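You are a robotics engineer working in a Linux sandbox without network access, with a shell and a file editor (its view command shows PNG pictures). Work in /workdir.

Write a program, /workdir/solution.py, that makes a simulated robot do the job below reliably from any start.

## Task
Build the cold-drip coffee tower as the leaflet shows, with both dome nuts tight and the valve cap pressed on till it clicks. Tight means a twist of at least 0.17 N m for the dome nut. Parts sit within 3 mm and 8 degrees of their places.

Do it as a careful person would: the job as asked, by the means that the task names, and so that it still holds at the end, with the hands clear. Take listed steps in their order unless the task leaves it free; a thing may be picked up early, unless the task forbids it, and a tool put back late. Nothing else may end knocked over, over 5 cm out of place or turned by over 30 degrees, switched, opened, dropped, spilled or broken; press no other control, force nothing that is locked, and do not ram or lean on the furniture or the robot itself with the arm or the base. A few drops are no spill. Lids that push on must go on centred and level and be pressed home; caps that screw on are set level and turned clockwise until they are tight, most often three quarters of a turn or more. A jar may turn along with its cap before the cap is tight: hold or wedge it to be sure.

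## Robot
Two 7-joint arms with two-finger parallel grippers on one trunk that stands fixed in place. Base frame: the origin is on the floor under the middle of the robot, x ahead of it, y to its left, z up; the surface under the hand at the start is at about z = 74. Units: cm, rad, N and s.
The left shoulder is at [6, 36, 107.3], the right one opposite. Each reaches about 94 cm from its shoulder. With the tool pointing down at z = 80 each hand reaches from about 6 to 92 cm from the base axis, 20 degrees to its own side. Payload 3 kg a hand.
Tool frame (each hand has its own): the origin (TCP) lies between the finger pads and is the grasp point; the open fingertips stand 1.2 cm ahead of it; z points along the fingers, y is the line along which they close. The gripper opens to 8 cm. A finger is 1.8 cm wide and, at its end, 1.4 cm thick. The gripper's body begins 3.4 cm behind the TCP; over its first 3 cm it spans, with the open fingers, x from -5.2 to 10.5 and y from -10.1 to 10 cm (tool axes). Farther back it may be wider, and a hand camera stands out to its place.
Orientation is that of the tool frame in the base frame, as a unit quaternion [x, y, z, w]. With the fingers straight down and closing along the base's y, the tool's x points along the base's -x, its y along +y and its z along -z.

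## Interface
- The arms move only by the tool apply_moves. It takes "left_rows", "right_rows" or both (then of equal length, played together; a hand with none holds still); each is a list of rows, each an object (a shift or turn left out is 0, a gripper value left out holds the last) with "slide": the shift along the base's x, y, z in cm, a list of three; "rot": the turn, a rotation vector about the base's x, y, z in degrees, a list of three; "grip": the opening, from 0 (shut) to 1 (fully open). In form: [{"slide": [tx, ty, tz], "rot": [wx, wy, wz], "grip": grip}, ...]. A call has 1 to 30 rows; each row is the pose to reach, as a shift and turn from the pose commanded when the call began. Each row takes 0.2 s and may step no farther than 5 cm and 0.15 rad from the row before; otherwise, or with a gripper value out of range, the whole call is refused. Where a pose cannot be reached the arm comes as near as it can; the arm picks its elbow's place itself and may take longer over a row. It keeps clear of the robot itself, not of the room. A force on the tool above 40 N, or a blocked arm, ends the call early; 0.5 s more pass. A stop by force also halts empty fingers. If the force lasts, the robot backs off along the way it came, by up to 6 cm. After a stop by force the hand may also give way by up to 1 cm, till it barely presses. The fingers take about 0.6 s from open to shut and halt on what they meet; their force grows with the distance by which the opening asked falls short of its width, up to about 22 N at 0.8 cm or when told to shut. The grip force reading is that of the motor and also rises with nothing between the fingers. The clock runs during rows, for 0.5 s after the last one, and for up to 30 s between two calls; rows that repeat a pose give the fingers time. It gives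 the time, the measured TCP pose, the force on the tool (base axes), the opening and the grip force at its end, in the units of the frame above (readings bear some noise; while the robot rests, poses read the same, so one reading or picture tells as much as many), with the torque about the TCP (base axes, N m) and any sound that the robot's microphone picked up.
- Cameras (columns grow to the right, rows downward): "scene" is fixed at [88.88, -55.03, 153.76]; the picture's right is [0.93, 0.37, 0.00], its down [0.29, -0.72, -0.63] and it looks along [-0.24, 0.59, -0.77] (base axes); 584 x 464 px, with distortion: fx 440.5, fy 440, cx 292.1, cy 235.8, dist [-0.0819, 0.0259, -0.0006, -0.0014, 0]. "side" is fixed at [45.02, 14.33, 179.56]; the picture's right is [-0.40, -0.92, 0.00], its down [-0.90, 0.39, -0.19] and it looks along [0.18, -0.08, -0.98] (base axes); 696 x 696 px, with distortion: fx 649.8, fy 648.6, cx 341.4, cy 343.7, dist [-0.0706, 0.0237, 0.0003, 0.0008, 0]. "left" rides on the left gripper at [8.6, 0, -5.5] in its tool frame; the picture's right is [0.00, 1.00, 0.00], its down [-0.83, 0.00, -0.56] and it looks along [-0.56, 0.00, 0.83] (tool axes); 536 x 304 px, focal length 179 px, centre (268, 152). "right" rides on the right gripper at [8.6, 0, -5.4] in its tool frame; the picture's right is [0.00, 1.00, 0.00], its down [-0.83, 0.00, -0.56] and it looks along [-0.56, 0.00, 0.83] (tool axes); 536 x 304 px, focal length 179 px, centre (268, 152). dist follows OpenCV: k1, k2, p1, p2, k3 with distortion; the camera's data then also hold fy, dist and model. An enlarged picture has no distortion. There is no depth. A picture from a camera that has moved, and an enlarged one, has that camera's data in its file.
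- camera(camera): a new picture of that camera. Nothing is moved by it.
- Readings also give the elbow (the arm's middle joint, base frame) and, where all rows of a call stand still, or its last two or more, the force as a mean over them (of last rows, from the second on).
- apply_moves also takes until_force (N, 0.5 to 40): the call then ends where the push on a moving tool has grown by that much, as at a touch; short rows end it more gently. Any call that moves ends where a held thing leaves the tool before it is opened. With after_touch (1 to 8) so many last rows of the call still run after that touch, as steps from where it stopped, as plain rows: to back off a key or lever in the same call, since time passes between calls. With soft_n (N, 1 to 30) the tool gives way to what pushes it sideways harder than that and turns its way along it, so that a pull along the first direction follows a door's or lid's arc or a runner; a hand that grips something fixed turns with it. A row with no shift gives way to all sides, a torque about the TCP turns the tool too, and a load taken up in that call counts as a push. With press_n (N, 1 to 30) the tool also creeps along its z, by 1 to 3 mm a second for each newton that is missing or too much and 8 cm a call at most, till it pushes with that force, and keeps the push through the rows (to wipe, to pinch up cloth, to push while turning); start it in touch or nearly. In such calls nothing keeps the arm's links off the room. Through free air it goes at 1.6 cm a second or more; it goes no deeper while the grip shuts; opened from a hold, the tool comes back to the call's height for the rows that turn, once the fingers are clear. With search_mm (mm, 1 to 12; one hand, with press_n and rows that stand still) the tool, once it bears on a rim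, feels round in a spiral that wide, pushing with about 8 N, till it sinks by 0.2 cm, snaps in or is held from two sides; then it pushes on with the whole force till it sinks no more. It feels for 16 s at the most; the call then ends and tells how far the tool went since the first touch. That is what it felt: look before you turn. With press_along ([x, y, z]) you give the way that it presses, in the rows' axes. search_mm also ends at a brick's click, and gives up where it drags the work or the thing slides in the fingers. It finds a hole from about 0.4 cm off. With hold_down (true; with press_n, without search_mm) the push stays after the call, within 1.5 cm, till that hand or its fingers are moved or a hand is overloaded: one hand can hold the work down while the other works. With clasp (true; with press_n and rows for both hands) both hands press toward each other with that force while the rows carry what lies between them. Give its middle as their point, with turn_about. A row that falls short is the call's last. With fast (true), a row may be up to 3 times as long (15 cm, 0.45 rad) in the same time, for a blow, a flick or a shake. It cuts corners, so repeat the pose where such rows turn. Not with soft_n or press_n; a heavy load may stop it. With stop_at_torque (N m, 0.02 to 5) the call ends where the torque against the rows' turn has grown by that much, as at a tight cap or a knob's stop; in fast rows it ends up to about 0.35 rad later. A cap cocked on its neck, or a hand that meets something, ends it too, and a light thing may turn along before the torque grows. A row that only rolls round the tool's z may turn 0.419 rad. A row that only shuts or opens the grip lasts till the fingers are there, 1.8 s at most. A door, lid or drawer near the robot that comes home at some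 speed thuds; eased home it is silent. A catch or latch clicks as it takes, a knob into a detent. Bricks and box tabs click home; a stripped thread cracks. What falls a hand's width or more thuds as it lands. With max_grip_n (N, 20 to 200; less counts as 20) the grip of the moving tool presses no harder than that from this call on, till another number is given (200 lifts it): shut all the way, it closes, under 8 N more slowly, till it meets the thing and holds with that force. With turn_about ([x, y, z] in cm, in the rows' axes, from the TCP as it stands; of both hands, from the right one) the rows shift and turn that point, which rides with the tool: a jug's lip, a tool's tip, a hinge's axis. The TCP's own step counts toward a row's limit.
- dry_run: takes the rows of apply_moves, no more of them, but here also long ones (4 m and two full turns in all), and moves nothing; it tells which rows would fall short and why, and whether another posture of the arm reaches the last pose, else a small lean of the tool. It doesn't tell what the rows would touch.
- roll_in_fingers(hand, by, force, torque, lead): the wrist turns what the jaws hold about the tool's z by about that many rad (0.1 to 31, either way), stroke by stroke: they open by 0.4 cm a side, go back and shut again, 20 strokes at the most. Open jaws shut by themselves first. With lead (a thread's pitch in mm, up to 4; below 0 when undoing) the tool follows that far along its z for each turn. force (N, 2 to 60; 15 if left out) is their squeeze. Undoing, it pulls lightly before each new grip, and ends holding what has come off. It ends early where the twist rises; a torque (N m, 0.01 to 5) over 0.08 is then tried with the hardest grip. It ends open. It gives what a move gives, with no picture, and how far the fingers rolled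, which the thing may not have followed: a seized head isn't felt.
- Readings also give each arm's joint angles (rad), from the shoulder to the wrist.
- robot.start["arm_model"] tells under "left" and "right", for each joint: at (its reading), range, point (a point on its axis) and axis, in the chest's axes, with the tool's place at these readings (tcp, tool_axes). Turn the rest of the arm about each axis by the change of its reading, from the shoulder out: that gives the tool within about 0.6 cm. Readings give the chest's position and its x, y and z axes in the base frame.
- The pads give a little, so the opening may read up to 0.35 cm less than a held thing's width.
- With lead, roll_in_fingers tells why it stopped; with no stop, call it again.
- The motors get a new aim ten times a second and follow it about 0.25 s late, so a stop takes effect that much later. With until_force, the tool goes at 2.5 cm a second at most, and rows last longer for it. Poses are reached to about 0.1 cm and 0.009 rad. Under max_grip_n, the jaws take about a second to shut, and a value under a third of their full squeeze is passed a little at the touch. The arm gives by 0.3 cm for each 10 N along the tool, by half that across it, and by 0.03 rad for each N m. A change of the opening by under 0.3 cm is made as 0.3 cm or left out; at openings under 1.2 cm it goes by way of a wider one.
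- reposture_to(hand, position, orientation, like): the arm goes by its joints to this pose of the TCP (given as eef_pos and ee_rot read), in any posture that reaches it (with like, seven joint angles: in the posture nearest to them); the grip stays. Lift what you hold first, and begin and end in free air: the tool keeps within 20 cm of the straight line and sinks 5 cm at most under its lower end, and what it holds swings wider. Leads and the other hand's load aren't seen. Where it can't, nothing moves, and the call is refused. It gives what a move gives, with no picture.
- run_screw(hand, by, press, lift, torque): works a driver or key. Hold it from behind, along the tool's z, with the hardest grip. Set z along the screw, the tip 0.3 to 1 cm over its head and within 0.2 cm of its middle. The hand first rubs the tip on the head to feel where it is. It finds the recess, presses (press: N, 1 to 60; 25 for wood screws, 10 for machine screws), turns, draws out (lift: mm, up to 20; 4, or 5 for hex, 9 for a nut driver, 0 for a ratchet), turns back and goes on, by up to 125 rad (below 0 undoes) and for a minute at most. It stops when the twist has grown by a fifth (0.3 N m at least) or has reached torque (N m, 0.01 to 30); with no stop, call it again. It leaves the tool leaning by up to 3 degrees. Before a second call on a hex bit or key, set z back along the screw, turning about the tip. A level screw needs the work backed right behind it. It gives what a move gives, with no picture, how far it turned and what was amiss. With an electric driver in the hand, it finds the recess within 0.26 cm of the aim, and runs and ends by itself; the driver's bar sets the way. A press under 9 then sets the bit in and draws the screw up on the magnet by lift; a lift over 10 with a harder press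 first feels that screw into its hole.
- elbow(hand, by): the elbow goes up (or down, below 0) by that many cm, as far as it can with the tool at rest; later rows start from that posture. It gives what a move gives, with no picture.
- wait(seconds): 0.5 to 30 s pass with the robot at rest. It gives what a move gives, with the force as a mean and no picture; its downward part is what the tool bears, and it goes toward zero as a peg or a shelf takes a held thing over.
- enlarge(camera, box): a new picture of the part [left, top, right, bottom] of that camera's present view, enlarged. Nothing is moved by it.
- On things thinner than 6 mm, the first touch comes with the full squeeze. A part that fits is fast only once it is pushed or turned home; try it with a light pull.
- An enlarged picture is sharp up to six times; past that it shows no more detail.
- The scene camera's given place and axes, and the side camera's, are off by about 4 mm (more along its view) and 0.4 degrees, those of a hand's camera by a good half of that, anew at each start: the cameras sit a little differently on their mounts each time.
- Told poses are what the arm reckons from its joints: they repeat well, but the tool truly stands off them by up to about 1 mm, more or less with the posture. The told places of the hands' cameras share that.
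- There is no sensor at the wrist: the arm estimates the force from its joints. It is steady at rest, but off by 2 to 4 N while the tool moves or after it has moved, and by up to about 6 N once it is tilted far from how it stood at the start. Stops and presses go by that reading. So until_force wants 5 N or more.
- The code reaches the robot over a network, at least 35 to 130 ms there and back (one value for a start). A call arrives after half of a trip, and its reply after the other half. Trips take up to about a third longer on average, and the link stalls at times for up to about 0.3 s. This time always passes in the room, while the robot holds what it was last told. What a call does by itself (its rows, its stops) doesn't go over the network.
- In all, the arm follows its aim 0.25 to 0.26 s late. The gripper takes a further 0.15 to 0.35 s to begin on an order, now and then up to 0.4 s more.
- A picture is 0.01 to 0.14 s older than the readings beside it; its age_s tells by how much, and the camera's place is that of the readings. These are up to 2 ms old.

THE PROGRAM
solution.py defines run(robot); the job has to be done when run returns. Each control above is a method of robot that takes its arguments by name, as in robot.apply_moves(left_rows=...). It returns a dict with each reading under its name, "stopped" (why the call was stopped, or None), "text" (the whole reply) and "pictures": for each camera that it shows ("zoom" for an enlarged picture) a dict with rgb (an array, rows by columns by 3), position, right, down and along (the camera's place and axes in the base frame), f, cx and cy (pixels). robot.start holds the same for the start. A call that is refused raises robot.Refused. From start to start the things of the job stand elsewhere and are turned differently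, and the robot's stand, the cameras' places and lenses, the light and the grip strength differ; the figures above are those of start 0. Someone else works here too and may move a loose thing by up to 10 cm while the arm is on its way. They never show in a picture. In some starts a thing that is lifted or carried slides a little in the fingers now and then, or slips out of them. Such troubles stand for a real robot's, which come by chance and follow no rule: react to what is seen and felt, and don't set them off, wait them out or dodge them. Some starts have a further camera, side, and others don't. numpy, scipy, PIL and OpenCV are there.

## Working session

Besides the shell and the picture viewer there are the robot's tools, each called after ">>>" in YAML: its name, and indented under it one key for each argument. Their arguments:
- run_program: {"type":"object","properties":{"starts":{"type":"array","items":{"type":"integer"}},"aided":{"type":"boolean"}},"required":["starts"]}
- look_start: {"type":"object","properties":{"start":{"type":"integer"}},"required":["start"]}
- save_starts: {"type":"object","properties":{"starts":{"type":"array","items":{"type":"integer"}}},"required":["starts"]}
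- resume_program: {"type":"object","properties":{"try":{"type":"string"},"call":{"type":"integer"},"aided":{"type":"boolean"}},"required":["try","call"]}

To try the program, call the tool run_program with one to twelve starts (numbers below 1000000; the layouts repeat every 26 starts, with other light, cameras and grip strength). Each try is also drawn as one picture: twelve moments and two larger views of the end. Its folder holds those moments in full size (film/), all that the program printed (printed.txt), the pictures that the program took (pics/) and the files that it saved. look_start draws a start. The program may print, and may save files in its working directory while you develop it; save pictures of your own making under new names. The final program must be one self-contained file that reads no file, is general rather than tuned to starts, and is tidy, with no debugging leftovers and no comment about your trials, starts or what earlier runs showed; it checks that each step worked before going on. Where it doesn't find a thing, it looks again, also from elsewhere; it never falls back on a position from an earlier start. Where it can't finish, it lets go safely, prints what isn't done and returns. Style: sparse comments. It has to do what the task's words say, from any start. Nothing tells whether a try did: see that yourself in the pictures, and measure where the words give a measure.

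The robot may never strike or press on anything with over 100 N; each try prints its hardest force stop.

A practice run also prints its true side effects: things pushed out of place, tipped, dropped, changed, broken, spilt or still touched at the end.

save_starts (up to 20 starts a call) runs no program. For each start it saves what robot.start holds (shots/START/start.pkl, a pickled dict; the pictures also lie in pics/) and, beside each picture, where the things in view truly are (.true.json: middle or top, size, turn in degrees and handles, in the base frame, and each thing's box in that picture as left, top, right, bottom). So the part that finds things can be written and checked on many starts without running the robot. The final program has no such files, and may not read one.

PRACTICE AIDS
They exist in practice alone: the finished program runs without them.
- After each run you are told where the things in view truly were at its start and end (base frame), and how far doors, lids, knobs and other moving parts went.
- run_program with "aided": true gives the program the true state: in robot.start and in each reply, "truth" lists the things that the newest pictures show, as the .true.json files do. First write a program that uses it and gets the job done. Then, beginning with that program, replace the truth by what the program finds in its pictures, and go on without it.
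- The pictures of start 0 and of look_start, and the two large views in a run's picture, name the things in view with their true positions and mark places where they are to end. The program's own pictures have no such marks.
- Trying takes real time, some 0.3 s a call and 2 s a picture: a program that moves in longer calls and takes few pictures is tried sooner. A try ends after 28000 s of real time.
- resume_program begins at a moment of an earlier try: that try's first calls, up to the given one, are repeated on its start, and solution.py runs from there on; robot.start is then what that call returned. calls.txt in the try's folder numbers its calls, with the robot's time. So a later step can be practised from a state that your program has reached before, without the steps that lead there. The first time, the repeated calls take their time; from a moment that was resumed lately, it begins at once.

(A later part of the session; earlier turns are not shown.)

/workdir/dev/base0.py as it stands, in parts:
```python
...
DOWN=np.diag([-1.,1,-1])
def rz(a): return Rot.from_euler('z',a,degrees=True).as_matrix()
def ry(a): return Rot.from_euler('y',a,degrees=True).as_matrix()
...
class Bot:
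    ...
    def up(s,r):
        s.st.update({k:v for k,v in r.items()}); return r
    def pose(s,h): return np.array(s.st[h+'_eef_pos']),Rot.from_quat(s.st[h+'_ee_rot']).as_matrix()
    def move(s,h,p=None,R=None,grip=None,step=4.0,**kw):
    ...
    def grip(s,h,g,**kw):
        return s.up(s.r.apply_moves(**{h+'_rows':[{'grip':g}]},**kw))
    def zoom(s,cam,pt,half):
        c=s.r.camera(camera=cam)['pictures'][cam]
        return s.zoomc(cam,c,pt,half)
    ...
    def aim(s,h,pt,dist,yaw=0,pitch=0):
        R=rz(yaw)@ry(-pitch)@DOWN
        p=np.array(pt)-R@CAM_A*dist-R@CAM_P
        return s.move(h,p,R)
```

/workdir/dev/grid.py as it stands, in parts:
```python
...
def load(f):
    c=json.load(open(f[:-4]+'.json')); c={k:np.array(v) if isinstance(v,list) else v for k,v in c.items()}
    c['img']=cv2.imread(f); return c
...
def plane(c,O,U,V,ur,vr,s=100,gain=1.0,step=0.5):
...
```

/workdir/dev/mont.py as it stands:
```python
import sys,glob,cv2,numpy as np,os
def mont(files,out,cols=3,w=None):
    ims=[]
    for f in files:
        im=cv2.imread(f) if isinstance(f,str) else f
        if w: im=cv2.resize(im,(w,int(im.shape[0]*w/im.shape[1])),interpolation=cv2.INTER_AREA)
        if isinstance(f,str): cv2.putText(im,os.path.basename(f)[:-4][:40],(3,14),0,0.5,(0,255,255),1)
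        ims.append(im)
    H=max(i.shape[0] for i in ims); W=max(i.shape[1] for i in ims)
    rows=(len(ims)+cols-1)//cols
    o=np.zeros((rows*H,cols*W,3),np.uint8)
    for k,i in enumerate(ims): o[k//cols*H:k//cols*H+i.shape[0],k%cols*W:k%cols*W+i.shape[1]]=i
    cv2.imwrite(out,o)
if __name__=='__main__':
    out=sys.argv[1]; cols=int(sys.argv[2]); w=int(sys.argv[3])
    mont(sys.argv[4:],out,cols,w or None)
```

```bash
cd /workdir; P=runs/006_start0/pics; head -c 1500 runs/006_start0/printed.txt; python3 dev/mont.py v/a.png 3 0 $P/*zoom.png
```

```text
{'stopped': None, 'text': 'right hand would fall short: row 2 (row 2: the arm is stretched; short by 14.2 cm and 0.0 rad; no clear posture reaches the last pose from here)', 'right hand would fall short': 'row 2 (row 2: the arm is stretched; short by 14.2 cm and 0.0 rad; no clear posture reaches the last pose from here)', 'pictures': {}}
clock: 66.9
left_eef_pos: [55.03, 25.02, 111.97]
left_ee_rot: [0.71, 0.704, -0.002, -0.002]
left_wrist_force: [-0.6, 0.1, -1.0]
left_torque: [-0.01, -0.09, -0.02]
left_gripper_width: 7.99
left_finger_force: 0.1
left_joint angles: [0.339, -0.168, -0.112, 2.131, -0.019, 1.182, -1.346]
left_elbow: [9.01, 35.91, 139.81]
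right_eef_pos: [49.98, -15.7, 128.93]
right_ee_rot: [-0.624, 0.626, 0.332, 0.33]
right_wrist_force: [2.8, -2.2, -0.9]
right_torque: [0.25, 0.26, 0.22]
right_gripper_width: 7.99
right_finger_force: 0.0
right_joint angles: [1.749, -1.229, -1.005, 2.187, -0.356, 1.0, -0.721]
right_elbow: [17.81, -62.6, 122.11]
left joints allow a turn about the tool's z of: [2.269, -3.491]
chest position: [0.0, -0.01, 107.3]
chest axes: [[1.0, 0.0, 0.0], [0.0, 1.0, 0.0], [0.0, 0.0, 1.0]]
```

View /workdir/v/a.png

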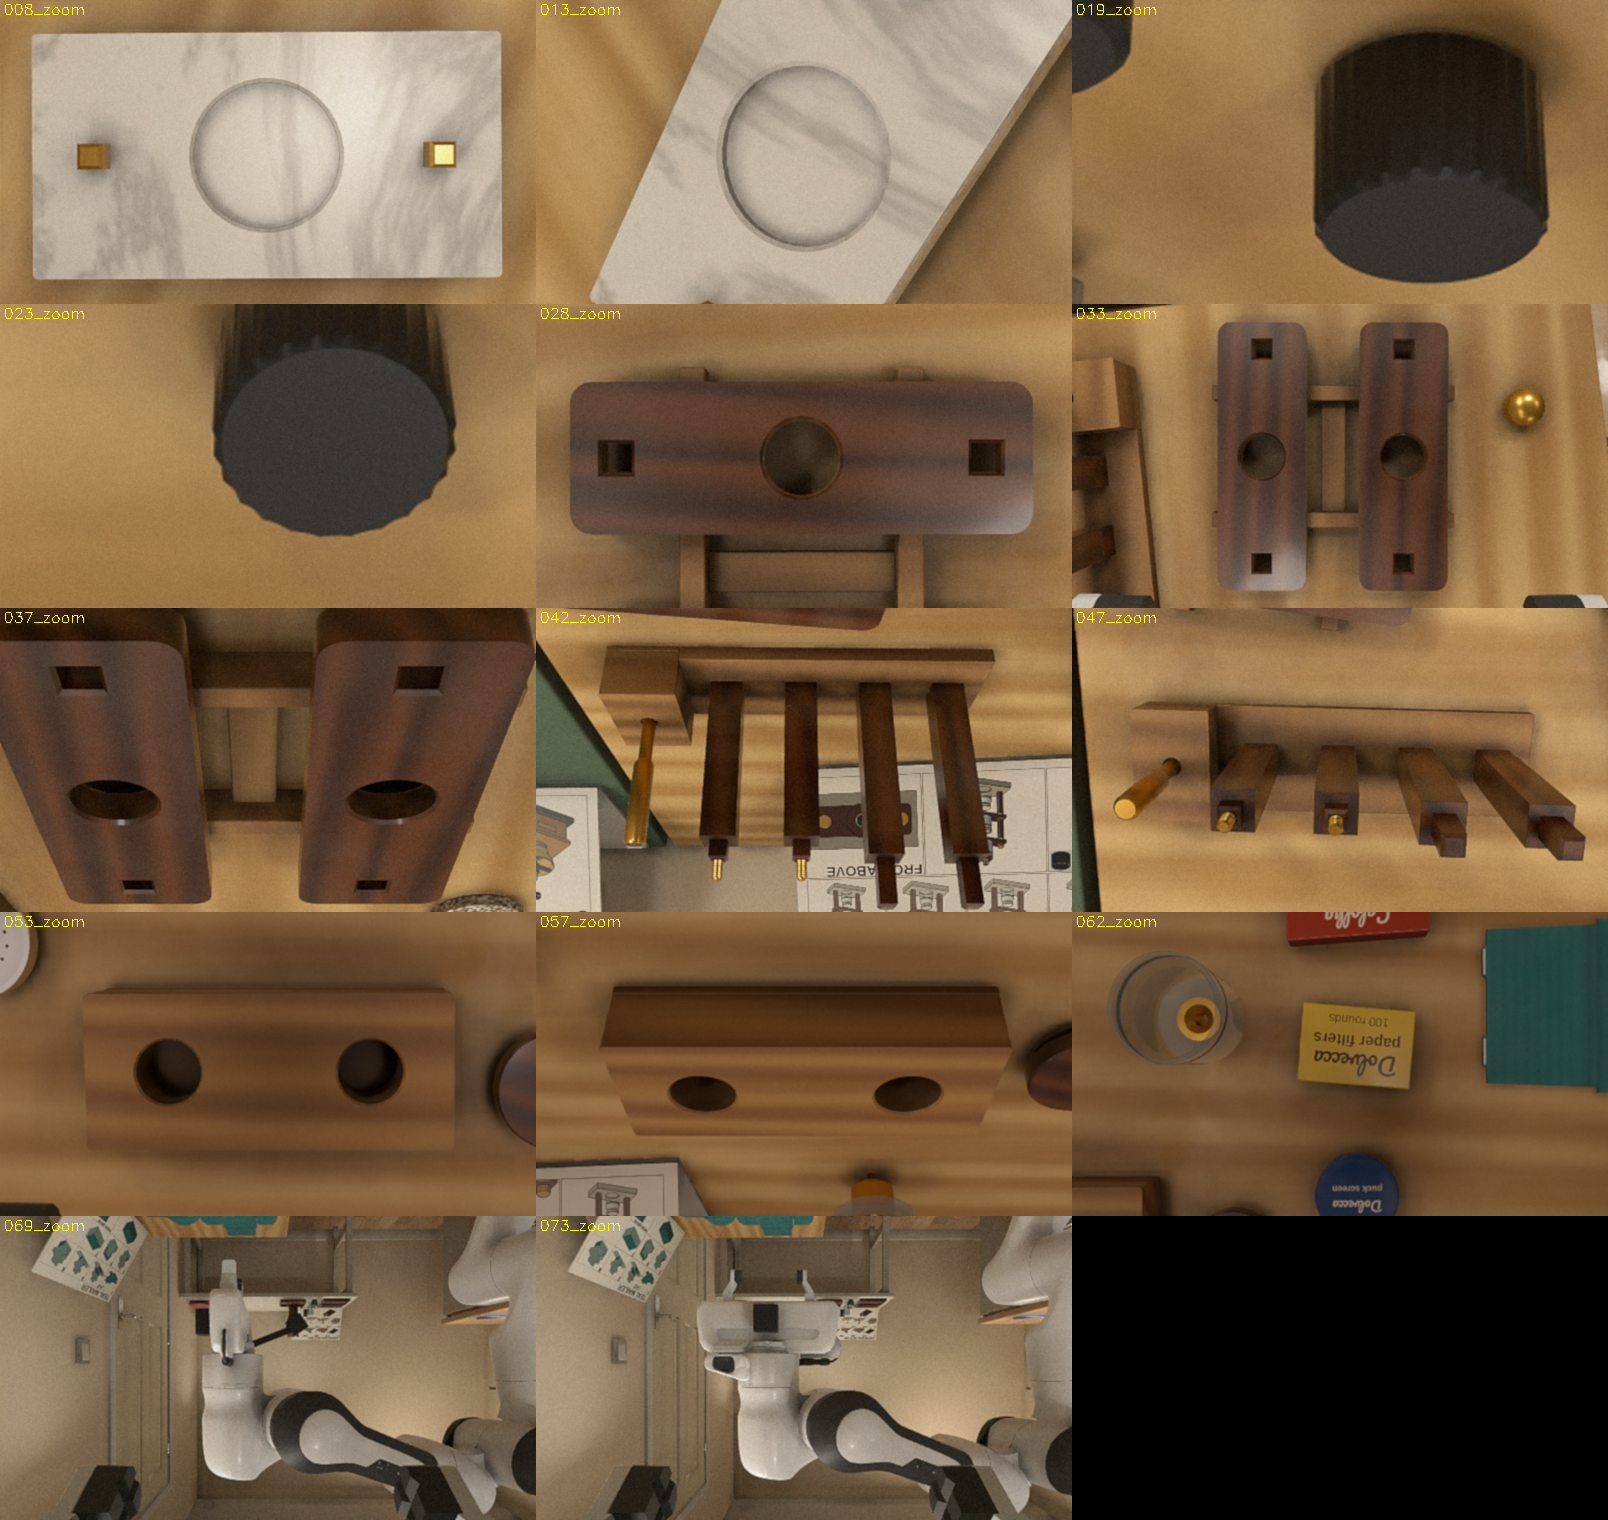

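```bash
cd /workdir; python3 - <<'EOF'
import sys; sys.path.insert(0,'dev')
from grid import *; from mont import mont
A='runs/006_start0/pics/'
def bp(c,u,v,z=None,x=None):
    d=c['along']+c['right']*(u-c['cx'])/c['f']+c['down']*(v-c['cy'])/c['f']
    t=(z-c['position'][2])/d[2] if z is not None else (x-c['position'][0])/d[0]
    return c['position']+t*d
def tri(*o):
    M=np.zeros((3,3));b=np.zeros(3)
    for c,u,v in o:
        d=c['along']+c['right']*(u-c['cx'])/c['f']+c['down']*(v-c['cy'])/c['f']; d/=np.linalg.norm(d)
        Q=np.eye(3)-np.outer(d,d);M+=Q;b+=Q@c['position']
    return np.linalg.solve(M,b).round(2)
L=lambda n: load(A+n+'_zoom.png')
c=L('008'); print('base top',c['position'][2]-c['f']/24.74)
print('recess centre',tri((c,267,155.5),(L('013'),804-536,158)))
c=L('028'); print('shelf top',c['position'][2]-c['f']/27.2)
print('cap top',tri((L('019'),1431-1072,229),(L('023'),335,441-304)))
c=L('023'); p=tri((L('019'),1431-1072,229),(L('023'),335,441-304)); print('cap dia',(456-213)/c['f']*((p-c['position'])@c['along']))
a,b=L('053'),L('057')
h1=tri((a,168,1071-912),(b,702-536,1094-912));h2=tri((a,371,1071-912),(b,908-536,1094-912));print('holder',h1,h2)
print([bp(a,u,v-912,h1[2]).round(2) for u,v in((83,994),(455,994),(455,1150),(87,1148))])
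a=L('033');print('rest',[bp(a,u-1072,v-304,75.4).round(2) for u,v in((1212,385),(1212,400),(1212,527),(1455,385),(1455,527),(1323,402),(1345,402))])
a,b=L('042'),L('047')
print('rack',[bp(b,u-1072,v-608,75).round(2) for u,v in((1533,714),(1217,707),(1525,822))], tri((a,600-536,694-608),(b,1132-1072,793-608)),tri((a,648-536,722-608),(b,1171-1072,768-608)))
print([bp(b,u-1072,v-608,77.5).round(2) for u,v in((1132,708),(1208,710),(1132,793),(1208,795))])
print([bp(a,u-536,v-608,77.5).round(2) for u,v in((600,694),(674,694),(622,744),(692,744))])
c=L('069'); ims=[plane(c,(55,25,112),(-1,0,0),(0,0,1),(-10,36),(-3,36),22,step=2)]
c=L('073'); ims.append(plane(c,(55,25,112),(-1,0,0),(0,0,1),(-12,20),(-3,36),22,step=2))
mont(ims,'v/b.png',2)
EOF
```

```text
base top 76.30815683104285
recess centre [70.5  -0.77 76.76]
shelf top 76.15117647058823
cap top [54.28 -0.85 75.8 ]
cap dia 2.4274735585024905
holder [75.22 22.46 77.5 ] [75.25 31.7  77.49]
[array([71.7 , 18.77, 77.5 ]), array([71.75, 35.48, 77.5 ]), array([78.92, 35.57, 77.5 ]), array([78.78, 18.71, 77.5 ])]
rest [array([ 68.68, -31.3 ,  75.4 ]), array([ 68.8 , -30.34,  75.4 ]), array([ 69.83, -22.15,  75.4 ]), array([ 53.04, -29.37,  75.4 ]), array([ 54.15, -20.22,  75.4 ]), array([ 61.67, -29.32,  75.4 ]), array([ 60.25, -29.15,  75.4 ])]
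rack [array([ 74.78, -10.8 ,  75.  ]), array([ 74.49, -29.17,  75.  ]), array([ 81.39, -10.77,  75.  ])] [ 80.03 -35.34  73.74] [ 77.56 -31.45  77.37]
[array([ 74.2 , -33.28,  77.5 ]), array([ 74.28, -29.17,  77.5 ]), array([ 78.99, -33.63,  77.5 ]), array([ 79.07, -29.38,  77.5 ])]
[array([ 74.16, -33.35,  77.5 ]), array([ 74.2 , -29.24,  77.5 ]), array([ 80.24, -33.84,  77.5 ]), array([ 80.3 , -29.29,  77.5 ])]
```

View /workdir/v/b.png

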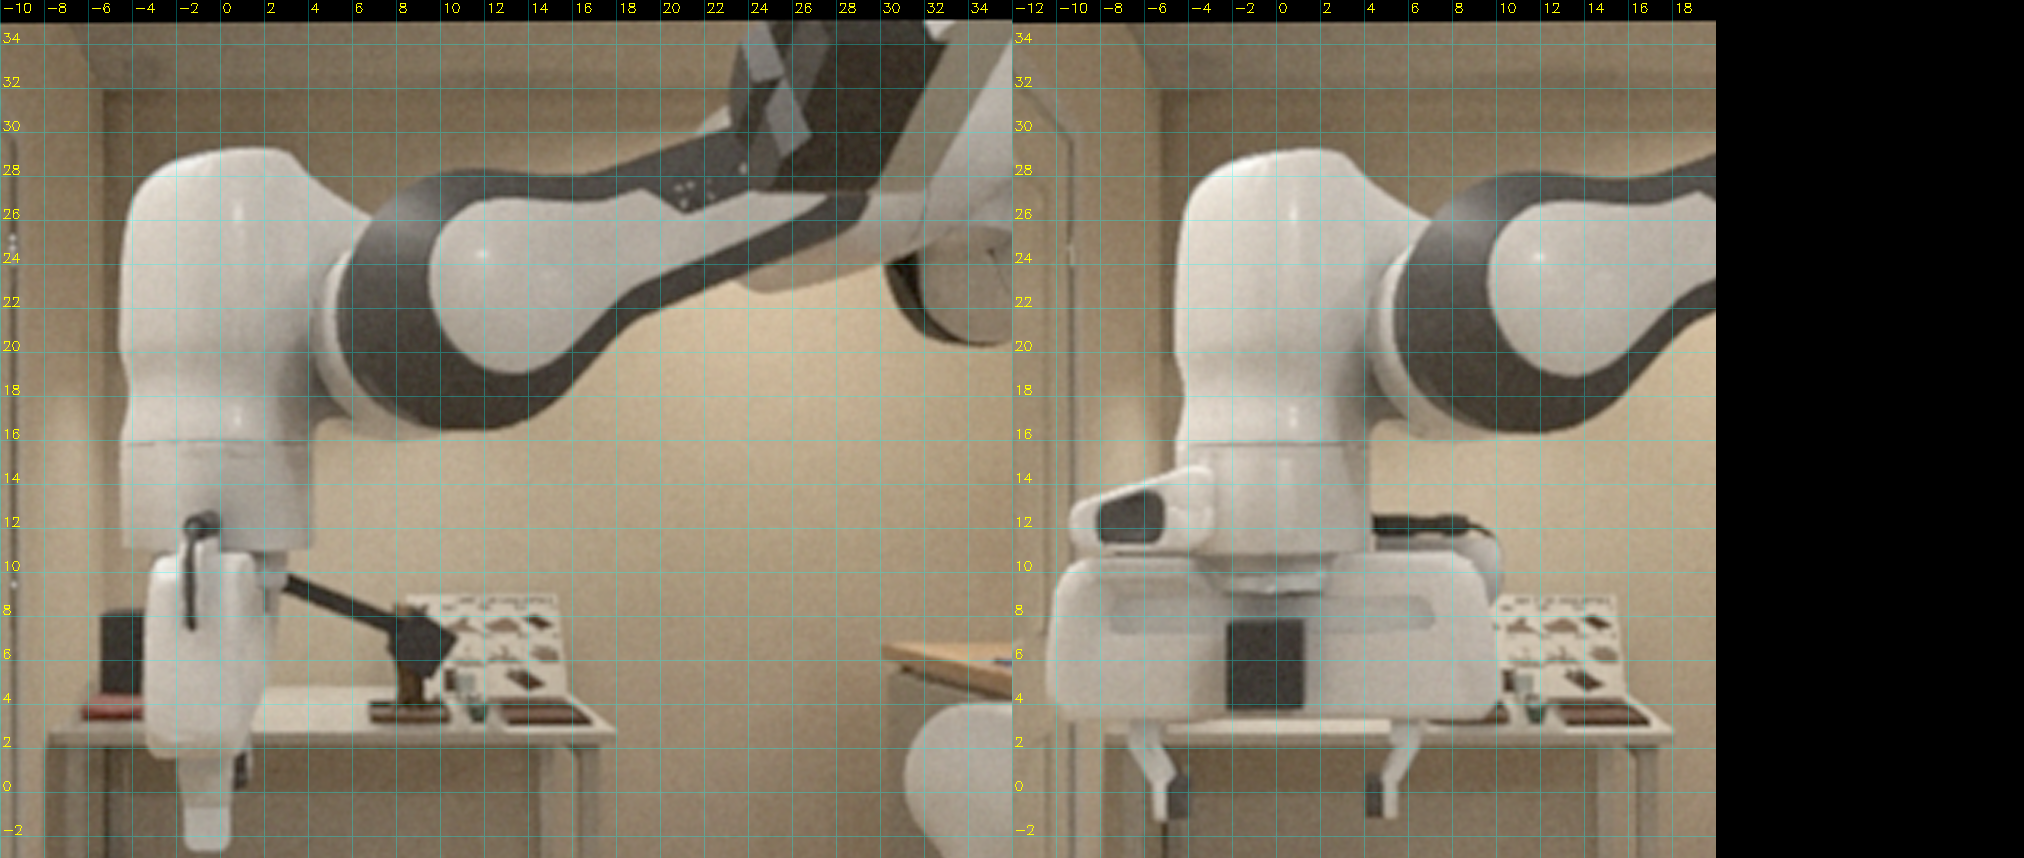

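```bash
cd /workdir; python3 - <<'EOF'
import cv2
im=cv2.imread('shots/2/pics/000_right.png'); cv2.imwrite('v/a.png',cv2.resize(im,None,fx=2,fy=2))
EOF
```

```text
(no output)
```

View /workdir/v/a.png

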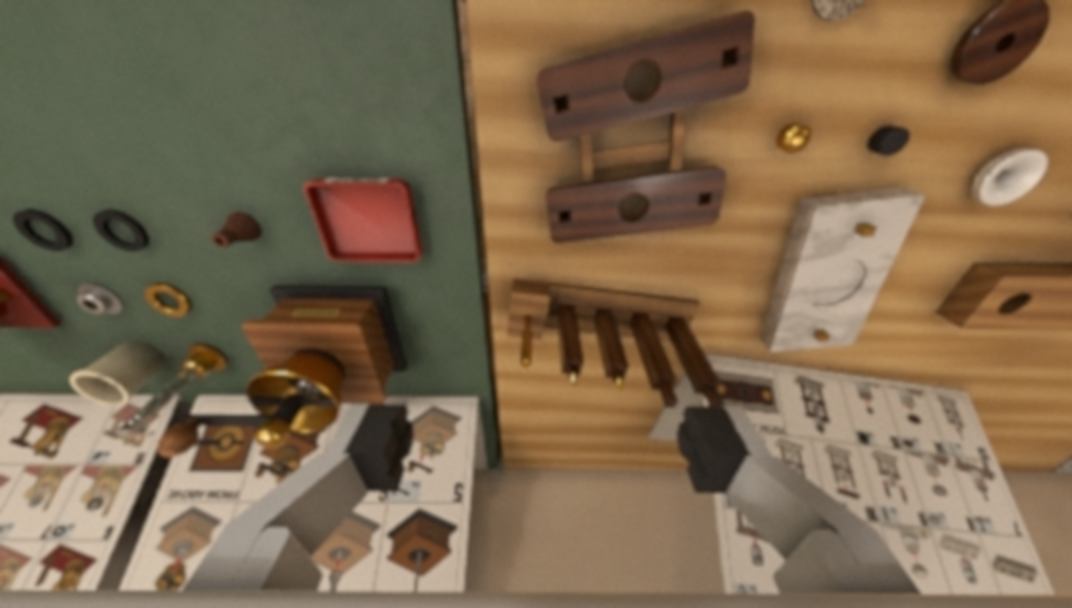

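```bash
cd /workdir; python3 - <<'EOF'
import sys; sys.path.insert(0,'dev')
from grid import *
c=load('shots/2/pics/000_right.png')
def bp(c,u,v,z):
    d=c['along']+c['right']*(u-c['cx'])/c['f']+c['down']*(v-c['cy'])/c['f']
    return c['position']+(z-c['position'][2])/d[2]*d
print(bp(c,794/2,137/2,74.9),bp(c,888.5/2,140/2,74.9))
EOF
cat > dev/e5.py <<'EOF'
def run(robot):
    b=Bot(robot)
    def truth(n):
        r=robot.camera(camera='side'); r2=robot.camera(camera='scene')
        o={}
        for t in r['truth']+r2['truth']:
            if t['name']==n: o[tuple(t['centre'])]=t
        return list(o.values())
    def rep(h,r,tag):
        extra=[l for l in r['text'].split('\n') if not l.startswith(('left_','right_','chest','clock','left joints','right joints'))]
        print('  ',tag,r[h+'_eef_pos'],r[h+'_wrist_force'],r[h+'_torque'],r[h+'_gripper_width'],extra)
    def pick(h,xy,zg,yaw,g=1.0,top=104):
        R=rz(yaw)@DOWN
        p=b.pose(h)[0]; b.move(h,[p[0],p[1],max(p[2],top)])
        b.move(h,[xy[0],xy[1],max(p[2],top)],R,grip=g)
        b.move(h,[xy[0],xy[1],zg+3]); b.move(h,[xy[0],xy[1],zg+3]); b.move(h,[xy[0],xy[1],zg],step=1)
        r=b.grip(h,0.0); rep(h,r,'grip'); 
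        b.move(h,[xy[0],xy[1],zg+4],step=1); b.move(h,[xy[0],xy[1],top])
    def place(h,xy,z,yaw,depth,top,g,press=8,release=True):
        R=rz(yaw)@DOWN
        p=b.pose(h)[0]; b.move(h,[p[0],p[1],top]); b.move(h,[xy[0],xy[1],top],R)
        b.move(h,[xy[0],xy[1],z+depth+.7],R); r=b.move(h,[xy[0],xy[1],z+depth+.7],R); rep(h,r,'hover')
        r=b.move(h,[xy[0],xy[1],z-(.6 if press else 0)],R,step=.3,until_force=press or 6); print('   expect',round(z,2)); rep(h,r,'down')
        if release:
            r=b.grip(h,g); rep(h,r,'open'); p=b.pose(h)[0]; b.move(h,p+[0,0,3],step=1); b.move(h,[p[0],p[1],top])
    def park(h): b.move(h,[42,48 if h=='left' else -48,b.pose(h)[0][2]],DOWN);b.move(h,[42,48 if h=='left' else -48,115],DOWN)
    def show(n): print(n,[(t['centre'],t['yaw'],t['tilt']) for t in truth(n)])
    park('left');park('right')
    B=truth('tower base')[0]; C=np.array(B['centre'][:2]); Y=B['yaw']; U=rz(Y)[:2,0]*6.8
    c=lambda n:truth(n)[0]['centre']
    pick('left',c('coffee flask'),79.3,0); place('left',C,79.3+2.4,0,.5,100,1); park('left'); show('coffee flask')
    pick('left',c('flask funnel'),75.6,0); place('left',C,75.6+9.4,0,.8,100,1); park('left'); show('flask funnel')
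    P=sorted(truth('lower post'),key=lambda t:-t['centre'][1])
    for t,s in zip(P,(1,-1)):
        pick('right',t['centre'],85.2,t['yaw']%180,.45); place('right',C+s*U,85.2+1.8,Y,1.5,104,.45)
    park('right'); show('lower post')
    t=max(truth('tower shelf'),key=lambda t:t['centre'][0])
    pick('right',t['centre'],76.6,t['yaw']%180); place('right',C,89.1,Y,2.6,104,1); park('right'); show('tower shelf')
    pick('left',c('brew glass'),80.5,0); place('left',C,80.5+12.5,0,2.6,106,1); park('left'); show('brew glass')
    pick('right',c('filter disc'),78.8,0,.5); place('right',C,96.1,0,4,108,.5,press=0); park('right'); show('filter disc')
    pick('left',c('drip sieve'),75.5,0); place('left',C,75.5+20.3,0,.6,106,1); park('left'); show('drip sieve')
    P=sorted(truth('upper post'),key=lambda t:-t['centre'][1])
    for t,s in zip(P,(1,-1)):
        pick('right',t['centre'],84.2,t['yaw']%180,.45,110); place('right',C+s*U,84.2+14.1,Y,1.5,110,.45)
    park('right'); show('upper post')
    t=min(truth('tower shelf'),key=lambda t:t['centre'][2])
    pick('right',t['centre'],76.6,t['yaw']%180); place('right',C,100.4,Y,2.1,108,1); park('right'); show('tower shelf')
    pick('right',c('dome nut'),75.4,90,.55); place('right',C-U,100.4+1.4,0,1.1,108,1,release=False)
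    show('dome nut')
    for i in range(3):
        r=b.up(robot.roll_in_fingers(hand='right',by=25,force=20,torque=.25,lead=1.0)); rep('right',r,'roll'); show('dome nut')
    p=b.pose('right')[0]; b.move('right',p+[0,0,6],step=1); park('right')
    pick('left',c('water tank'),81.5,0,top=112); place('left',C,81.5+23.8,0,2.6,112,1); park('left'); show('water tank')
    pick('right',c('valve needle'),84.6,90,.35,112); place('right',C,110,0,8,120,.35); park('right'); show('valve needle')
    pick('left',c('tank lid'),75.5,0,top=115); place('left',C,108.2,0,4,115,1); park('left'); show('tank lid')
    pick('right',[54.1,-1.95],75.4,0,.55,100); b.move('right',[50,-15,115]); place('right',C,110,0,3,115,.55,release=False)
    for f in (10,15,20,28):
        r=b.up(robot.apply_moves(right_rows=[{}]*8,press_n=f)); rep('right',r,'press%d'%f)
    b.grip('right',.6); b.move('right',b.pose('right')[0]+[0,0,5]); park('right')
    b.aim('right',[C[0],C[1],105],40,60,45); b.zoom('right',[C[0],C[1],104],8)
EOF
cat dev/base0.py dev/e5.py > solution.py
```

```text
[ 53.56519018 -12.82835347  74.9       ] [53.81802206 -3.97760181 74.9       ]
```

```bash
cd /workdir; sed -i 's/\[54.1,-1.95\]/[53.65,-4.15]/' dev/e5.py; cat dev/base0.py dev/e5.py > solution.py
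```

```text
(no output)
```

>>> run_program:
  starts: [2]
  aided: true

```text
start 2: the program ran to its end; ended at 665 s after 357 calls; force stops 0; side effects: none; picture: runs/007_start2/film.png
truly, at the start (base frame, cm): tower base middle [68.0, -3.4, 76.1], turned 8.0 degrees; lower post middle [74.7, -19.5, 81.8], turned -97.0 degrees; upper post middle [73.6, -28.6, 81.1], turned -97.0 degrees; tower shelf middle [48.9, -28.2, 76.0], turned -76.0 degrees; lower post middle [74.1, -24.0, 81.8], turned -97.0 degrees; upper post middle [73.0, -33.1, 81.1], turned -97.0 degrees; tower shelf middle [59.5, -27.3, 76.0], turned -82.0 degrees; coffee flask middle [58.9, 21.9, 77.9], turned -152.0 degrees; flask funnel middle [56.7, 9.0, 74.8], turned -153.0 degrees; brew glass middle [71.0, 36.0, 78.2], turned -16.0 degrees; water tank middle [44.1, 16.4, 78.8], turned 52.0 degrees; filter disc middle [42.5, -13.3, 76.2], turned -153.0 degrees; drip sieve middle [49.9, 26.3, 74.7], turned 80.0 degrees; valve needle middle [72.3, -37.8, 79.8], turned -97.0 degrees; tank lid middle [46.2, 0.5, 74.8], turned -66.0 degrees; dome nut middle [53.4, -13.0, 74.9], turned 112.0 degrees
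truly, at the end (base frame, cm): tower base middle [68.0, -3.4, 76.1], turned 8.0 degrees; lower post middle [74.7, -2.5, 83.6], turned -173.0 degrees; upper post middle [74.7, -2.5, 95.1], turned -174.0 degrees; tower shelf middle [68.0, -3.4, 99.6], turned -172.0 degrees; lower post middle [61.2, -4.3, 83.6], turned -175.0 degrees; upper post middle [61.2, -4.3, 95.1], turned -180.0 degrees; tower shelf middle [68.0, -3.4, 88.4], turned -172.0 degrees; coffee flask middle [68.0, -3.5, 80.2], turned -152.0 degrees; flask funnel middle [68.1, -3.4, 84.1], turned -152.0 degrees; brew glass middle [68.0, -3.5, 90.6], turned -17.0 degrees; water tank middle [68.0, -3.3, 102.4], turned 52.0 degrees; filter disc middle [68.0, -3.5, 91.7], turned -152.0 degrees; drip sieve middle [68.0, -3.5, 94.9], turned 80.0 degrees; valve needle middle [53.6, -19.8, 74.6], turned 135.0 degrees; tank lid middle [68.0, -3.3, 107.3], turned -68.0 degrees; dome nut middle [61.2, -4.3, 101.1], turned -5.0 degrees
.34, 101.91] [1.2, -1.8, -2.8] [0.15, 0.23, 0.07] 3.84 ['fingers rolled: 15.708', 'strokes: 6']
dome nut [([61.2, -4.3, 101.2], -26.0, 0)]
   roll [61.14, -4.17, 101.82] [-1.3, -2.3, -0.7] [0.19, -0.02, 0.03] 3.88 ['fingers rolled: 6.842', 'strokes: 5', 'stopped: the twist at the wrist rose to the torque asked for']
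dome nut [([61.2, -4.3, 101.1], -5.0, 0)]
   grip [44.06, 16.44, 81.52] [-0.3, 2.3, 1.1] [-0.27, -0.12, 0.01] 5.74 []
   hover [67.99, -3.41, 108.53] [-0.1, 0.9, 0.2] [-0.09, -0.11, -0.02] 5.74 []
   expect 105.3
   down [68.02, -3.35, 105.08] [-1.6, 1.2, 5.4] [0.04, -0.16, -0.07] 5.74 []
   open [68.02, -3.34, 105.09] [-0.9, 1.2, 0.9] [-0.1, -0.17, -0.07] 8.02 []
water tank [([68.0, -3.4, 102.4], 52.0, 0)]
   grip [72.28, -37.79, 84.58] [-0.2, -1.7, -0.1] [0.19, 0.06, 0.18] 1.14 []
   hover [68.52, -7.59, 119.87] [-0.7, -3.4, -0.5] [0.33, 0.0, 0.1] 1.14 ['right hand out of reach, approached as far as the arm can: row 1 (row 1: joint 1 at its end (1 is at the shoulder); short by 2.1 cm and 0.087 rad)']
   expect 110
   down [67.99, -3.42, 109.31] [0.7, -1.2, -1.5] [-0.03, 0.01, 0.03] 1.14 []
   open [67.98, -3.38, 109.33] [0.8, -0.6, -0.7] [0.02, 0.07, -0.02] 2.81 []
valve needle [([53.6, -19.8, 74.6], 135.0, 90)]
   grip [46.13, 0.57, 75.4] [0.4, 1.8, 0.1] [-0.16, 0.09, -0.1] 5.32 []
   hover [68.03, -3.41, 112.93] [-0.8, 1.2, 0.2] [-0.14, -0.11, -0.05] 5.32 []
STOP stopped in row 18 (left hand): the force on the tool changed by as much as was asked; the commanded pose now lies on the row's line, as far along as the tool got
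   expect 108.2
   down [68.0, -3.37, 108.41] [-1.1, 0.8, 0.5] [-0.12, -0.17, -0.01] 5.32 ["stopped in row 18 (left hand): the force on the tool changed by as much as was asked; the commanded pose now lies on the row's line, as far along as the tool got"]
   open [67.99, -3.37, 108.41] [-0.8, 0.8, 0.1] [-0.13, -0.16, -0.01] 8.02 []
tank lid [([67.9, -3.2, 107.3], -67.0, 0)]
   grip [53.72, -4.17, 75.43] [-0.1, -1.2, -1.3] [0.13, 0.06, 0.02] 2.43 []
   hover [68.04, -3.42, 113.68] [0.7, -1.4, -1.7] [0.05, 0.19, 0.03] 2.43 []
   expect 110
   down [68.0, -3.37, 109.54] [-0.4, -2.3, 1.8] [0.08, 0.04, 0.12] 2.43 []
   press10 [68.0, -3.38, 109.51] [1.0, -2.4, 10.9] [0.01, 0.02, 0.09] 2.43 []
   press15 [68.0, -3.41, 109.49] [2.0, -2.2, 14.4] [0.06, 0.07, 0.02] 2.43 []
   press20 [68.06, -3.41, 109.35] [-0.8, -2.8, 21.3] [-0.14, 0.17, 0.06] 2.43 []
   press28 [68.08, -3.45, 109.35] [-1.2, -2.6, 27.6] [-0.3, 0.21, 0.06] 2.43 []
```

```bash
cd /workdir; cut -c1-330 runs/007_start2/printed.txt | grep -v '^STOP' | sed 's/; the commanded pose now lies.*//'
```

```text
   grip [58.89, 21.86, 79.25] [-0.6, 0.0, 1.1] [-0.11, -0.03, 0.1] 5.78 []
   hover [67.99, -3.34, 82.87] [0.1, 0.1, -1.1] [0.02, 0.04, 0.0] 5.78 []
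   expect 81.7
   down [68.0, -3.4, 81.55] [-0.4, 0.1, 0.9] [0.04, -0.1, 0.04] 5.78 ["stopped in row 6 (left hand): the force on the tool changed by as much as was asked
   open [68.0, -3.4, 81.55] [-0.5, 0.0, 0.8] [0.07, -0.07, 0.04] 7.98 []
coffee flask [([68.0, -3.5, 80.2], -152.0, 0)]
   grip [56.72, 9.01, 75.65] [-0.8, -0.6, 0.7] [0.03, -0.08, 0.01] 5.05 []
   hover [67.97, -3.44, 86.48] [-0.4, 0.6, 0.3] [-0.01, -0.06, 0.03] 5.05 []
   expect 85.0
   down [68.04, -3.38, 84.96] [-0.3, -0.7, 2.0] [0.04, 0.03, -0.01] 5.05 ["stopped in row 7 (left hand): the force on the tool changed by as much as was asked
   open [68.04, -3.38, 84.96] [-0.3, -0.7, 1.4] [0.02, 0.01, -0.01] 8.02 []
flask funnel [([68.1, -3.4, 84.1], -152.0, 0)]
   grip [74.74, -19.48, 85.32] [1.8, -1.2, 2.5] [0.14, 0.2, 0.03] 1.98 []
   hover [74.73, -2.48, 89.19] [0.4, -0.8, -0.4] [0.04, 0.19, 0.05] 1.98 []
   expect 87.0
   down [74.78, -2.49, 87.13] [0.6, -1.4, -0.8] [0.08, 0.11, 0.09] 1.98 ["stopped in row 10 (right hand): the force on the tool changed by as much as was asked
   open [74.78, -2.49, 87.14] [0.5, -1.4, -0.9] [0.1, 0.1, 0.1] 3.57 []
   grip [74.14, -24.02, 85.33] [0.8, -1.4, 2.7] [0.12, 0.16, 0.01] 1.98 []
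   hover [61.29, -4.31, 89.22] [0.5, -2.1, -1.0] [0.17, 0.08, 0.1] 1.98 []
   expect 87.0
   down [61.28, -4.29, 87.12] [1.0, -2.1, -0.1] [0.28, 0.05, 0.07] 1.98 ["stopped in row 10 (right hand): the force on the tool changed by as much as was asked
   open [61.26, -4.42, 87.12] [0.6, -1.8, -0.8] [0.08, 0.16, 0.13] 3.57 []
lower post [([74.7, -2.5, 83.6], -172.0, 0), ([61.2, -4.3, 83.6], -172.0, 0)]
   grip [59.47, -27.25, 76.66] [1.8, -1.2, -0.4] [0.21, 0.27, 0.0] 5.55 []
   hover [67.94, -3.38, 92.43] [0.9, -1.5, -0.4] [0.08, 0.22, -0.02] 5.55 []
   expect 89.1
   down [68.04, -3.38, 89.08] [0.0, -1.1, 0.3] [0.06, -0.03, -0.02] 5.55 ["stopped in row 14 (right hand): the force on the tool changed by as much as was asked
   open [68.04, -3.38, 89.08] [0.0, -1.0, 0.2] [0.03, 0.04, -0.01] 8.02 []
tower shelf [([48.9, -28.2, 76.0], -76.0, 0), ([67.9, -3.4, 88.4], -172.0, 0)]
   grip [71.02, 36.06, 80.49] [0.0, 0.3, 1.3] [-0.07, -0.1, 0.0] 5.17 []
   hover [68.05, -3.34, 96.26] [-0.8, 0.4, 0.7] [-0.1, -0.12, 0.05] 5.17 []
   expect 93.0
   down [68.06, -3.47, 92.9] [-1.4, 1.1, 7.5] [0.12, 0.11, -0.01] 5.17 []
   open [68.07, -3.46, 92.89] [0.1, 0.3, 0.6] [0.01, 0.07, 0.0] 7.94 []
brew glass [([68.0, -3.5, 90.6], -16.0, 0)]
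   grip [42.47, -13.31, 78.85] [-0.3, -0.4, -1.2] [0.02, 0.0, 0.08] 1.29 []
   hover [68.0, -3.39, 100.73] [1.2, -1.8, -1.5] [0.19, 0.24, 0.13] 1.29 []
   expect 96.1
   down [67.99, -3.46, 96.15] [0.8, -1.6, -0.6] [0.15, 0.19, 0.14] 1.29 []
   open [68.0, -3.46, 96.15] [1.2, -0.8, -0.6] [0.08, 0.14, 0.13] 3.99 []
filter disc [([68.0, -3.5, 91.7], -152.0, 0)]
   grip [49.88, 26.29, 75.5] [0.0, 0.6, 1.8] [0.01, 0.04, 0.0] 5.36 []
   hover [67.96, -3.35, 97.03] [0.3, 0.6, 0.4] [-0.13, -0.01, -0.02] 5.36 []
   expect 95.8
   down [68.03, -3.4, 95.67] [-0.9, 0.1, 1.5] [0.02, -0.14, -0.13] 5.36 ["stopped in row 7 (left hand): the force on the tool changed by as much as was asked
   open [68.02, -3.4, 95.66] [-0.8, 0.2, 1.3] [-0.02, -0.11, -0.13] 7.94 []
drip sieve [([68.0, -3.4, 94.9], 80.0, 0)]
   grip [73.43, -28.66, 84.17] [0.1, -1.5, 0.8] [0.19, 0.11, 0.06] 1.98 []
   hover [74.75, -2.43, 100.53] [1.3, -0.6, -1.6] [0.01, 0.13, 0.05] 1.98 []
   expect 98.3
   down [74.72, -2.45, 98.14] [0.3, -1.0, -0.8] [0.09, 0.17, 0.14] 1.98 ["stopped in row 10 (right hand): the force on the tool changed by as much as was asked
   open [74.71, -2.45, 98.14] [0.8, -0.8, -0.8] [0.07, 0.12, 0.17] 3.57 []
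   grip [72.84, -33.05, 84.24] [0.1, -2.0, 0.6] [0.04, 0.11, 0.09] 1.98 []
   hover [61.35, -4.37, 100.41] [0.6, -1.5, 0.3] [0.21, 0.1, 0.02] 1.98 []
   expect 98.3
   down [61.31, -4.27, 98.24] [0.7, -2.1, 0.0] [0.2, 0.09, 0.09] 1.98 ["stopped in row 10 (right hand): the force on the tool changed by as much as was asked
   open [61.22, -4.34, 98.22] [0.9, -1.9, -0.3] [0.12, 0.11, 0.09] 3.57 []
upper post [([74.8, -2.5, 95.1], -172.0, 0), ([61.2, -4.3, 95.1], -172.0, 0)]
   grip [48.87, -28.22, 76.58] [0.5, -0.4, -0.9] [-0.02, 0.01, 0.09] 5.55 []
   hover [67.99, -3.46, 103.27] [1.8, -2.1, -2.9] [0.15, 0.22, 0.01] 5.55 []
   expect 100.4
   down [68.02, -3.41, 100.15] [2.1, -1.1, -1.4] [0.08, 0.24, 0.09] 5.55 ["stopped in row 12 (right hand): the force on the tool changed by as much as was asked
   open [68.01, -3.41, 100.15] [2.2, -1.2, -1.5] [0.09, 0.26, 0.08] 7.94 []
tower shelf [([68.0, -3.4, 99.6], -172.0, 0), ([68.0, -3.4, 88.4], -172.0, 0)]
   grip [53.4, -13.06, 75.38] [0.4, -1.1, -0.5] [0.17, 0.09, -0.02] 2.43 []
   hover [61.33, -4.41, 103.64] [-0.2, -1.8, -0.9] [0.15, -0.01, 0.06] 2.43 []
   expect 101.8
   down [61.26, -4.3, 102.22] [-0.7, -1.7, -1.3] [0.04, 0.06, -0.02] 2.43 ["stopped in row 8 (right hand): the force on the tool changed by as much as was asked
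dome nut [([61.3, -4.3, 101.7], 21.0, 0)]
   roll [61.24, -4.34, 102.06] [0.3, -0.5, -1.6] [-0.01, 0.11, 0.05] 3.84 ['fingers rolled: 16.581', 'strokes: 6']
dome nut [([61.2, -4.3, 101.4], 153.0, 0)]
   roll [61.35, -4.34, 101.91] [1.2, -1.8, -2.8] [0.15, 0.23, 0.07] 3.84 ['fingers rolled: 15.708', 'strokes: 6']
dome nut [([61.2, -4.3, 101.2], -26.0, 0)]
   roll [61.14, -4.17, 101.82] [-1.3, -2.3, -0.7] [0.19, -0.02, 0.03] 3.88 ['fingers rolled: 6.842', 'strokes: 5', 'stopped: the twist at the wrist rose to the torque asked for']
dome nut [([61.2, -4.3, 101.1], -5.0, 0)]
   grip [44.06, 16.44, 81.52] [-0.3, 2.3, 1.1] [-0.27, -0.12, 0.01] 5.74 []
   hover [67.99, -3.41, 108.53] [-0.1, 0.9, 0.2] [-0.09, -0.11, -0.02] 5.74 []
   expect 105.3
   down [68.02, -3.35, 105.08] [-1.6, 1.2, 5.4] [0.04, -0.16, -0.07] 5.74 []
   open [68.02, -3.34, 105.09] [-0.9, 1.2, 0.9] [-0.1, -0.17, -0.07] 8.02 []
water tank [([68.0, -3.4, 102.4], 52.0, 0)]
   grip [72.28, -37.79, 84.58] [-0.2, -1.7, -0.1] [0.19, 0.06, 0.18] 1.14 []
   hover [68.52, -7.59, 119.87] [-0.7, -3.4, -0.5] [0.33, 0.0, 0.1] 1.14 ['right hand out of reach, approached as far as the arm can: row 1 (row 1: joint 1 at its end (1 is at the shoulder); short by 2.1 cm and 0.087 rad)']
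   expect 110
   down [67.99, -3.42, 109.31] [0.7, -1.2, -1.5] [-0.03, 0.01, 0.03] 1.14 []
   open [67.98, -3.38, 109.33] [0.8, -0.6, -0.7] [0.02, 0.07, -0.02] 2.81 []
valve needle [([53.6, -19.8, 74.6], 135.0, 90)]
   grip [46.13, 0.57, 75.4] [0.4, 1.8, 0.1] [-0.16, 0.09, -0.1] 5.32 []
   hover [68.03, -3.41, 112.93] [-0.8, 1.2, 0.2] [-0.14, -0.11, -0.05] 5.32 []
   expect 108.2
   down [68.0, -3.37, 108.41] [-1.1, 0.8, 0.5] [-0.12, -0.17, -0.01] 5.32 ["stopped in row 18 (left hand): the force on the tool changed by as much as was asked
   open [67.99, -3.37, 108.41] [-0.8, 0.8, 0.1] [-0.13, -0.16, -0.01] 8.02 []
tank lid [([67.9, -3.2, 107.3], -67.0, 0)]
   grip [53.72, -4.17, 75.43] [-0.1, -1.2, -1.3] [0.13, 0.06, 0.02] 2.43 []
   hover [68.04, -3.42, 113.68] [0.7, -1.4, -1.7] [0.05, 0.19, 0.03] 2.43 []
   expect 110
   down [68.0, -3.37, 109.54] [-0.4, -2.3, 1.8] [0.08, 0.04, 0.12] 2.43 []
   press10 [68.0, -3.38, 109.51] [1.0, -2.4, 10.9] [0.01, 0.02, 0.09] 2.43 []
   press15 [68.0, -3.41, 109.49] [2.0, -2.2, 14.4] [0.06, 0.07, 0.02] 2.43 []
   press20 [68.06, -3.41, 109.35] [-0.8, -2.8, 21.3] [-0.14, 0.17, 0.06] 2.43 []
   press28 [68.08, -3.45, 109.35] [-1.2, -2.6, 27.6] [-0.3, 0.21, 0.06] 2.43 []
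```

```bash
cd /workdir
cat > dev/e6.py <<'EOF'
def run(robot):
    b=Bot(robot); log=[]; path=[]
    def both(pl,Rl,pr,Rr):
        rows={}
        D={}
        for h,p,R in(('left',pl,Rl),('right',pr,Rr)):
            p0,R0=b.pose(h); D[h]=(np.array(p)-p0,Rot.from_matrix(R@R0.T).as_rotvec())
        n=int(max(max(np.linalg.norm(d)/4.5,np.linalg.norm(w)/.14) for d,w in D.values()))+1
        b.up(robot.apply_moves(**{h+'_rows':[{'slide':list(d*min(1,(i+1)/n)),'rot':list(np.degrees(w)*min(1,(i+1)/n))} for i in range(n+1)] for h,(d,w) in D.items()}))
        note('both')
    def note(tag): path.append((tag,{k:v for k,v in b.st.items() if k.startswith(('left','right','clock','chest'))}))
    def shot(h,box,tag):
        r=robot.enlarge(camera=h,box=box); z=r['pictures']['zoom']
        log.append(dict(z,hand=h,tag=tag,tool=(b.st[h+'_eef_pos'],b.st[h+'_ee_rot']),q=b.st[h+'_joint angles']))
    def full(h,tag):
        r=robot.camera(camera=h); z=r['pictures'][h]
        log.append(dict(z,hand=h,tag=tag,tool=(b.st[h+'_eef_pos'],b.st[h+'_ee_rot']),q=b.st[h+'_joint angles']))
        return z
    note('start')
    for k,(pl,pr) in enumerate((((46,40),(46,-8)),((46,8),(46,-42)),((64,26),(64,-26)))):
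        both([*pl,112],DOWN,[*pr,112],DOWN)
        for h in('left','right'):
            full(h,'wide%d'%k)
            for u in(90,268):
                for v in(0,101): shot(h,[u,v,u+178,v+101],'survey%d'%k)
    B=[t for t in robot.start['truth'] if t['name']=='tower base'][0]['centre']
    B=np.array([B[0],B[1],76.8])
    for h,sg in(('left',1),('right',-1)):
        if sg==1: both([B[0]-5,B[1]+10,110],DOWN,[44,-46,112],DOWN)
        else: both([44,46,112],DOWN,[B[0]-5,B[1]-10,110],DOWN)
        for k,(z,yaw,pitch) in enumerate(((96,50,0),(96,-40,0),(96,-130,0),(108,-90,0),(108,0,0),(98,0,25))):
            R=rz(sg*yaw)@ry(-pitch)@DOWN
            b.move(h,[B[0]-pitch*.5,B[1],z],R); note(h)
            c=full(h,'calwide%d'%k)
            note(h)
            P=B+(rz([t for t in robot.start['truth'] if t['name']=='tower base'][0]['yaw'])@np.array([[a*10.3,e*5.8,zz] for a in(-1,1) for e in(-1,1) for zz in(-2.8,1)]).T).T
            d=P-c['position']; zz=d@c['along']; u=c['cx']+c['f']*(d@c['right'])/zz; v=c['cy']+c['f']*(d@c['down'])/zz
            shot(h,[max(0,u.min()),max(0,v.min()),min(536,u.max()),min(304,v.max())],'cal%d'%k)
    t=time.time()
    b.up(robot.reposture_to(hand='right',position=[50,-35,110],orientation=[0,1,0,0],like=[0,0,0,2.2,0,1.0,0])); note('repost'); print(b.st['text'][-700:],time.time()-t)
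    pickle.dump(dict(log=log,path=path,start={k:v for k,v in robot.start.items()}),open('data.pkl','wb'))
EOF
cat dev/base0.py dev/e6.py > solution.py
```

```text
(no output)
```

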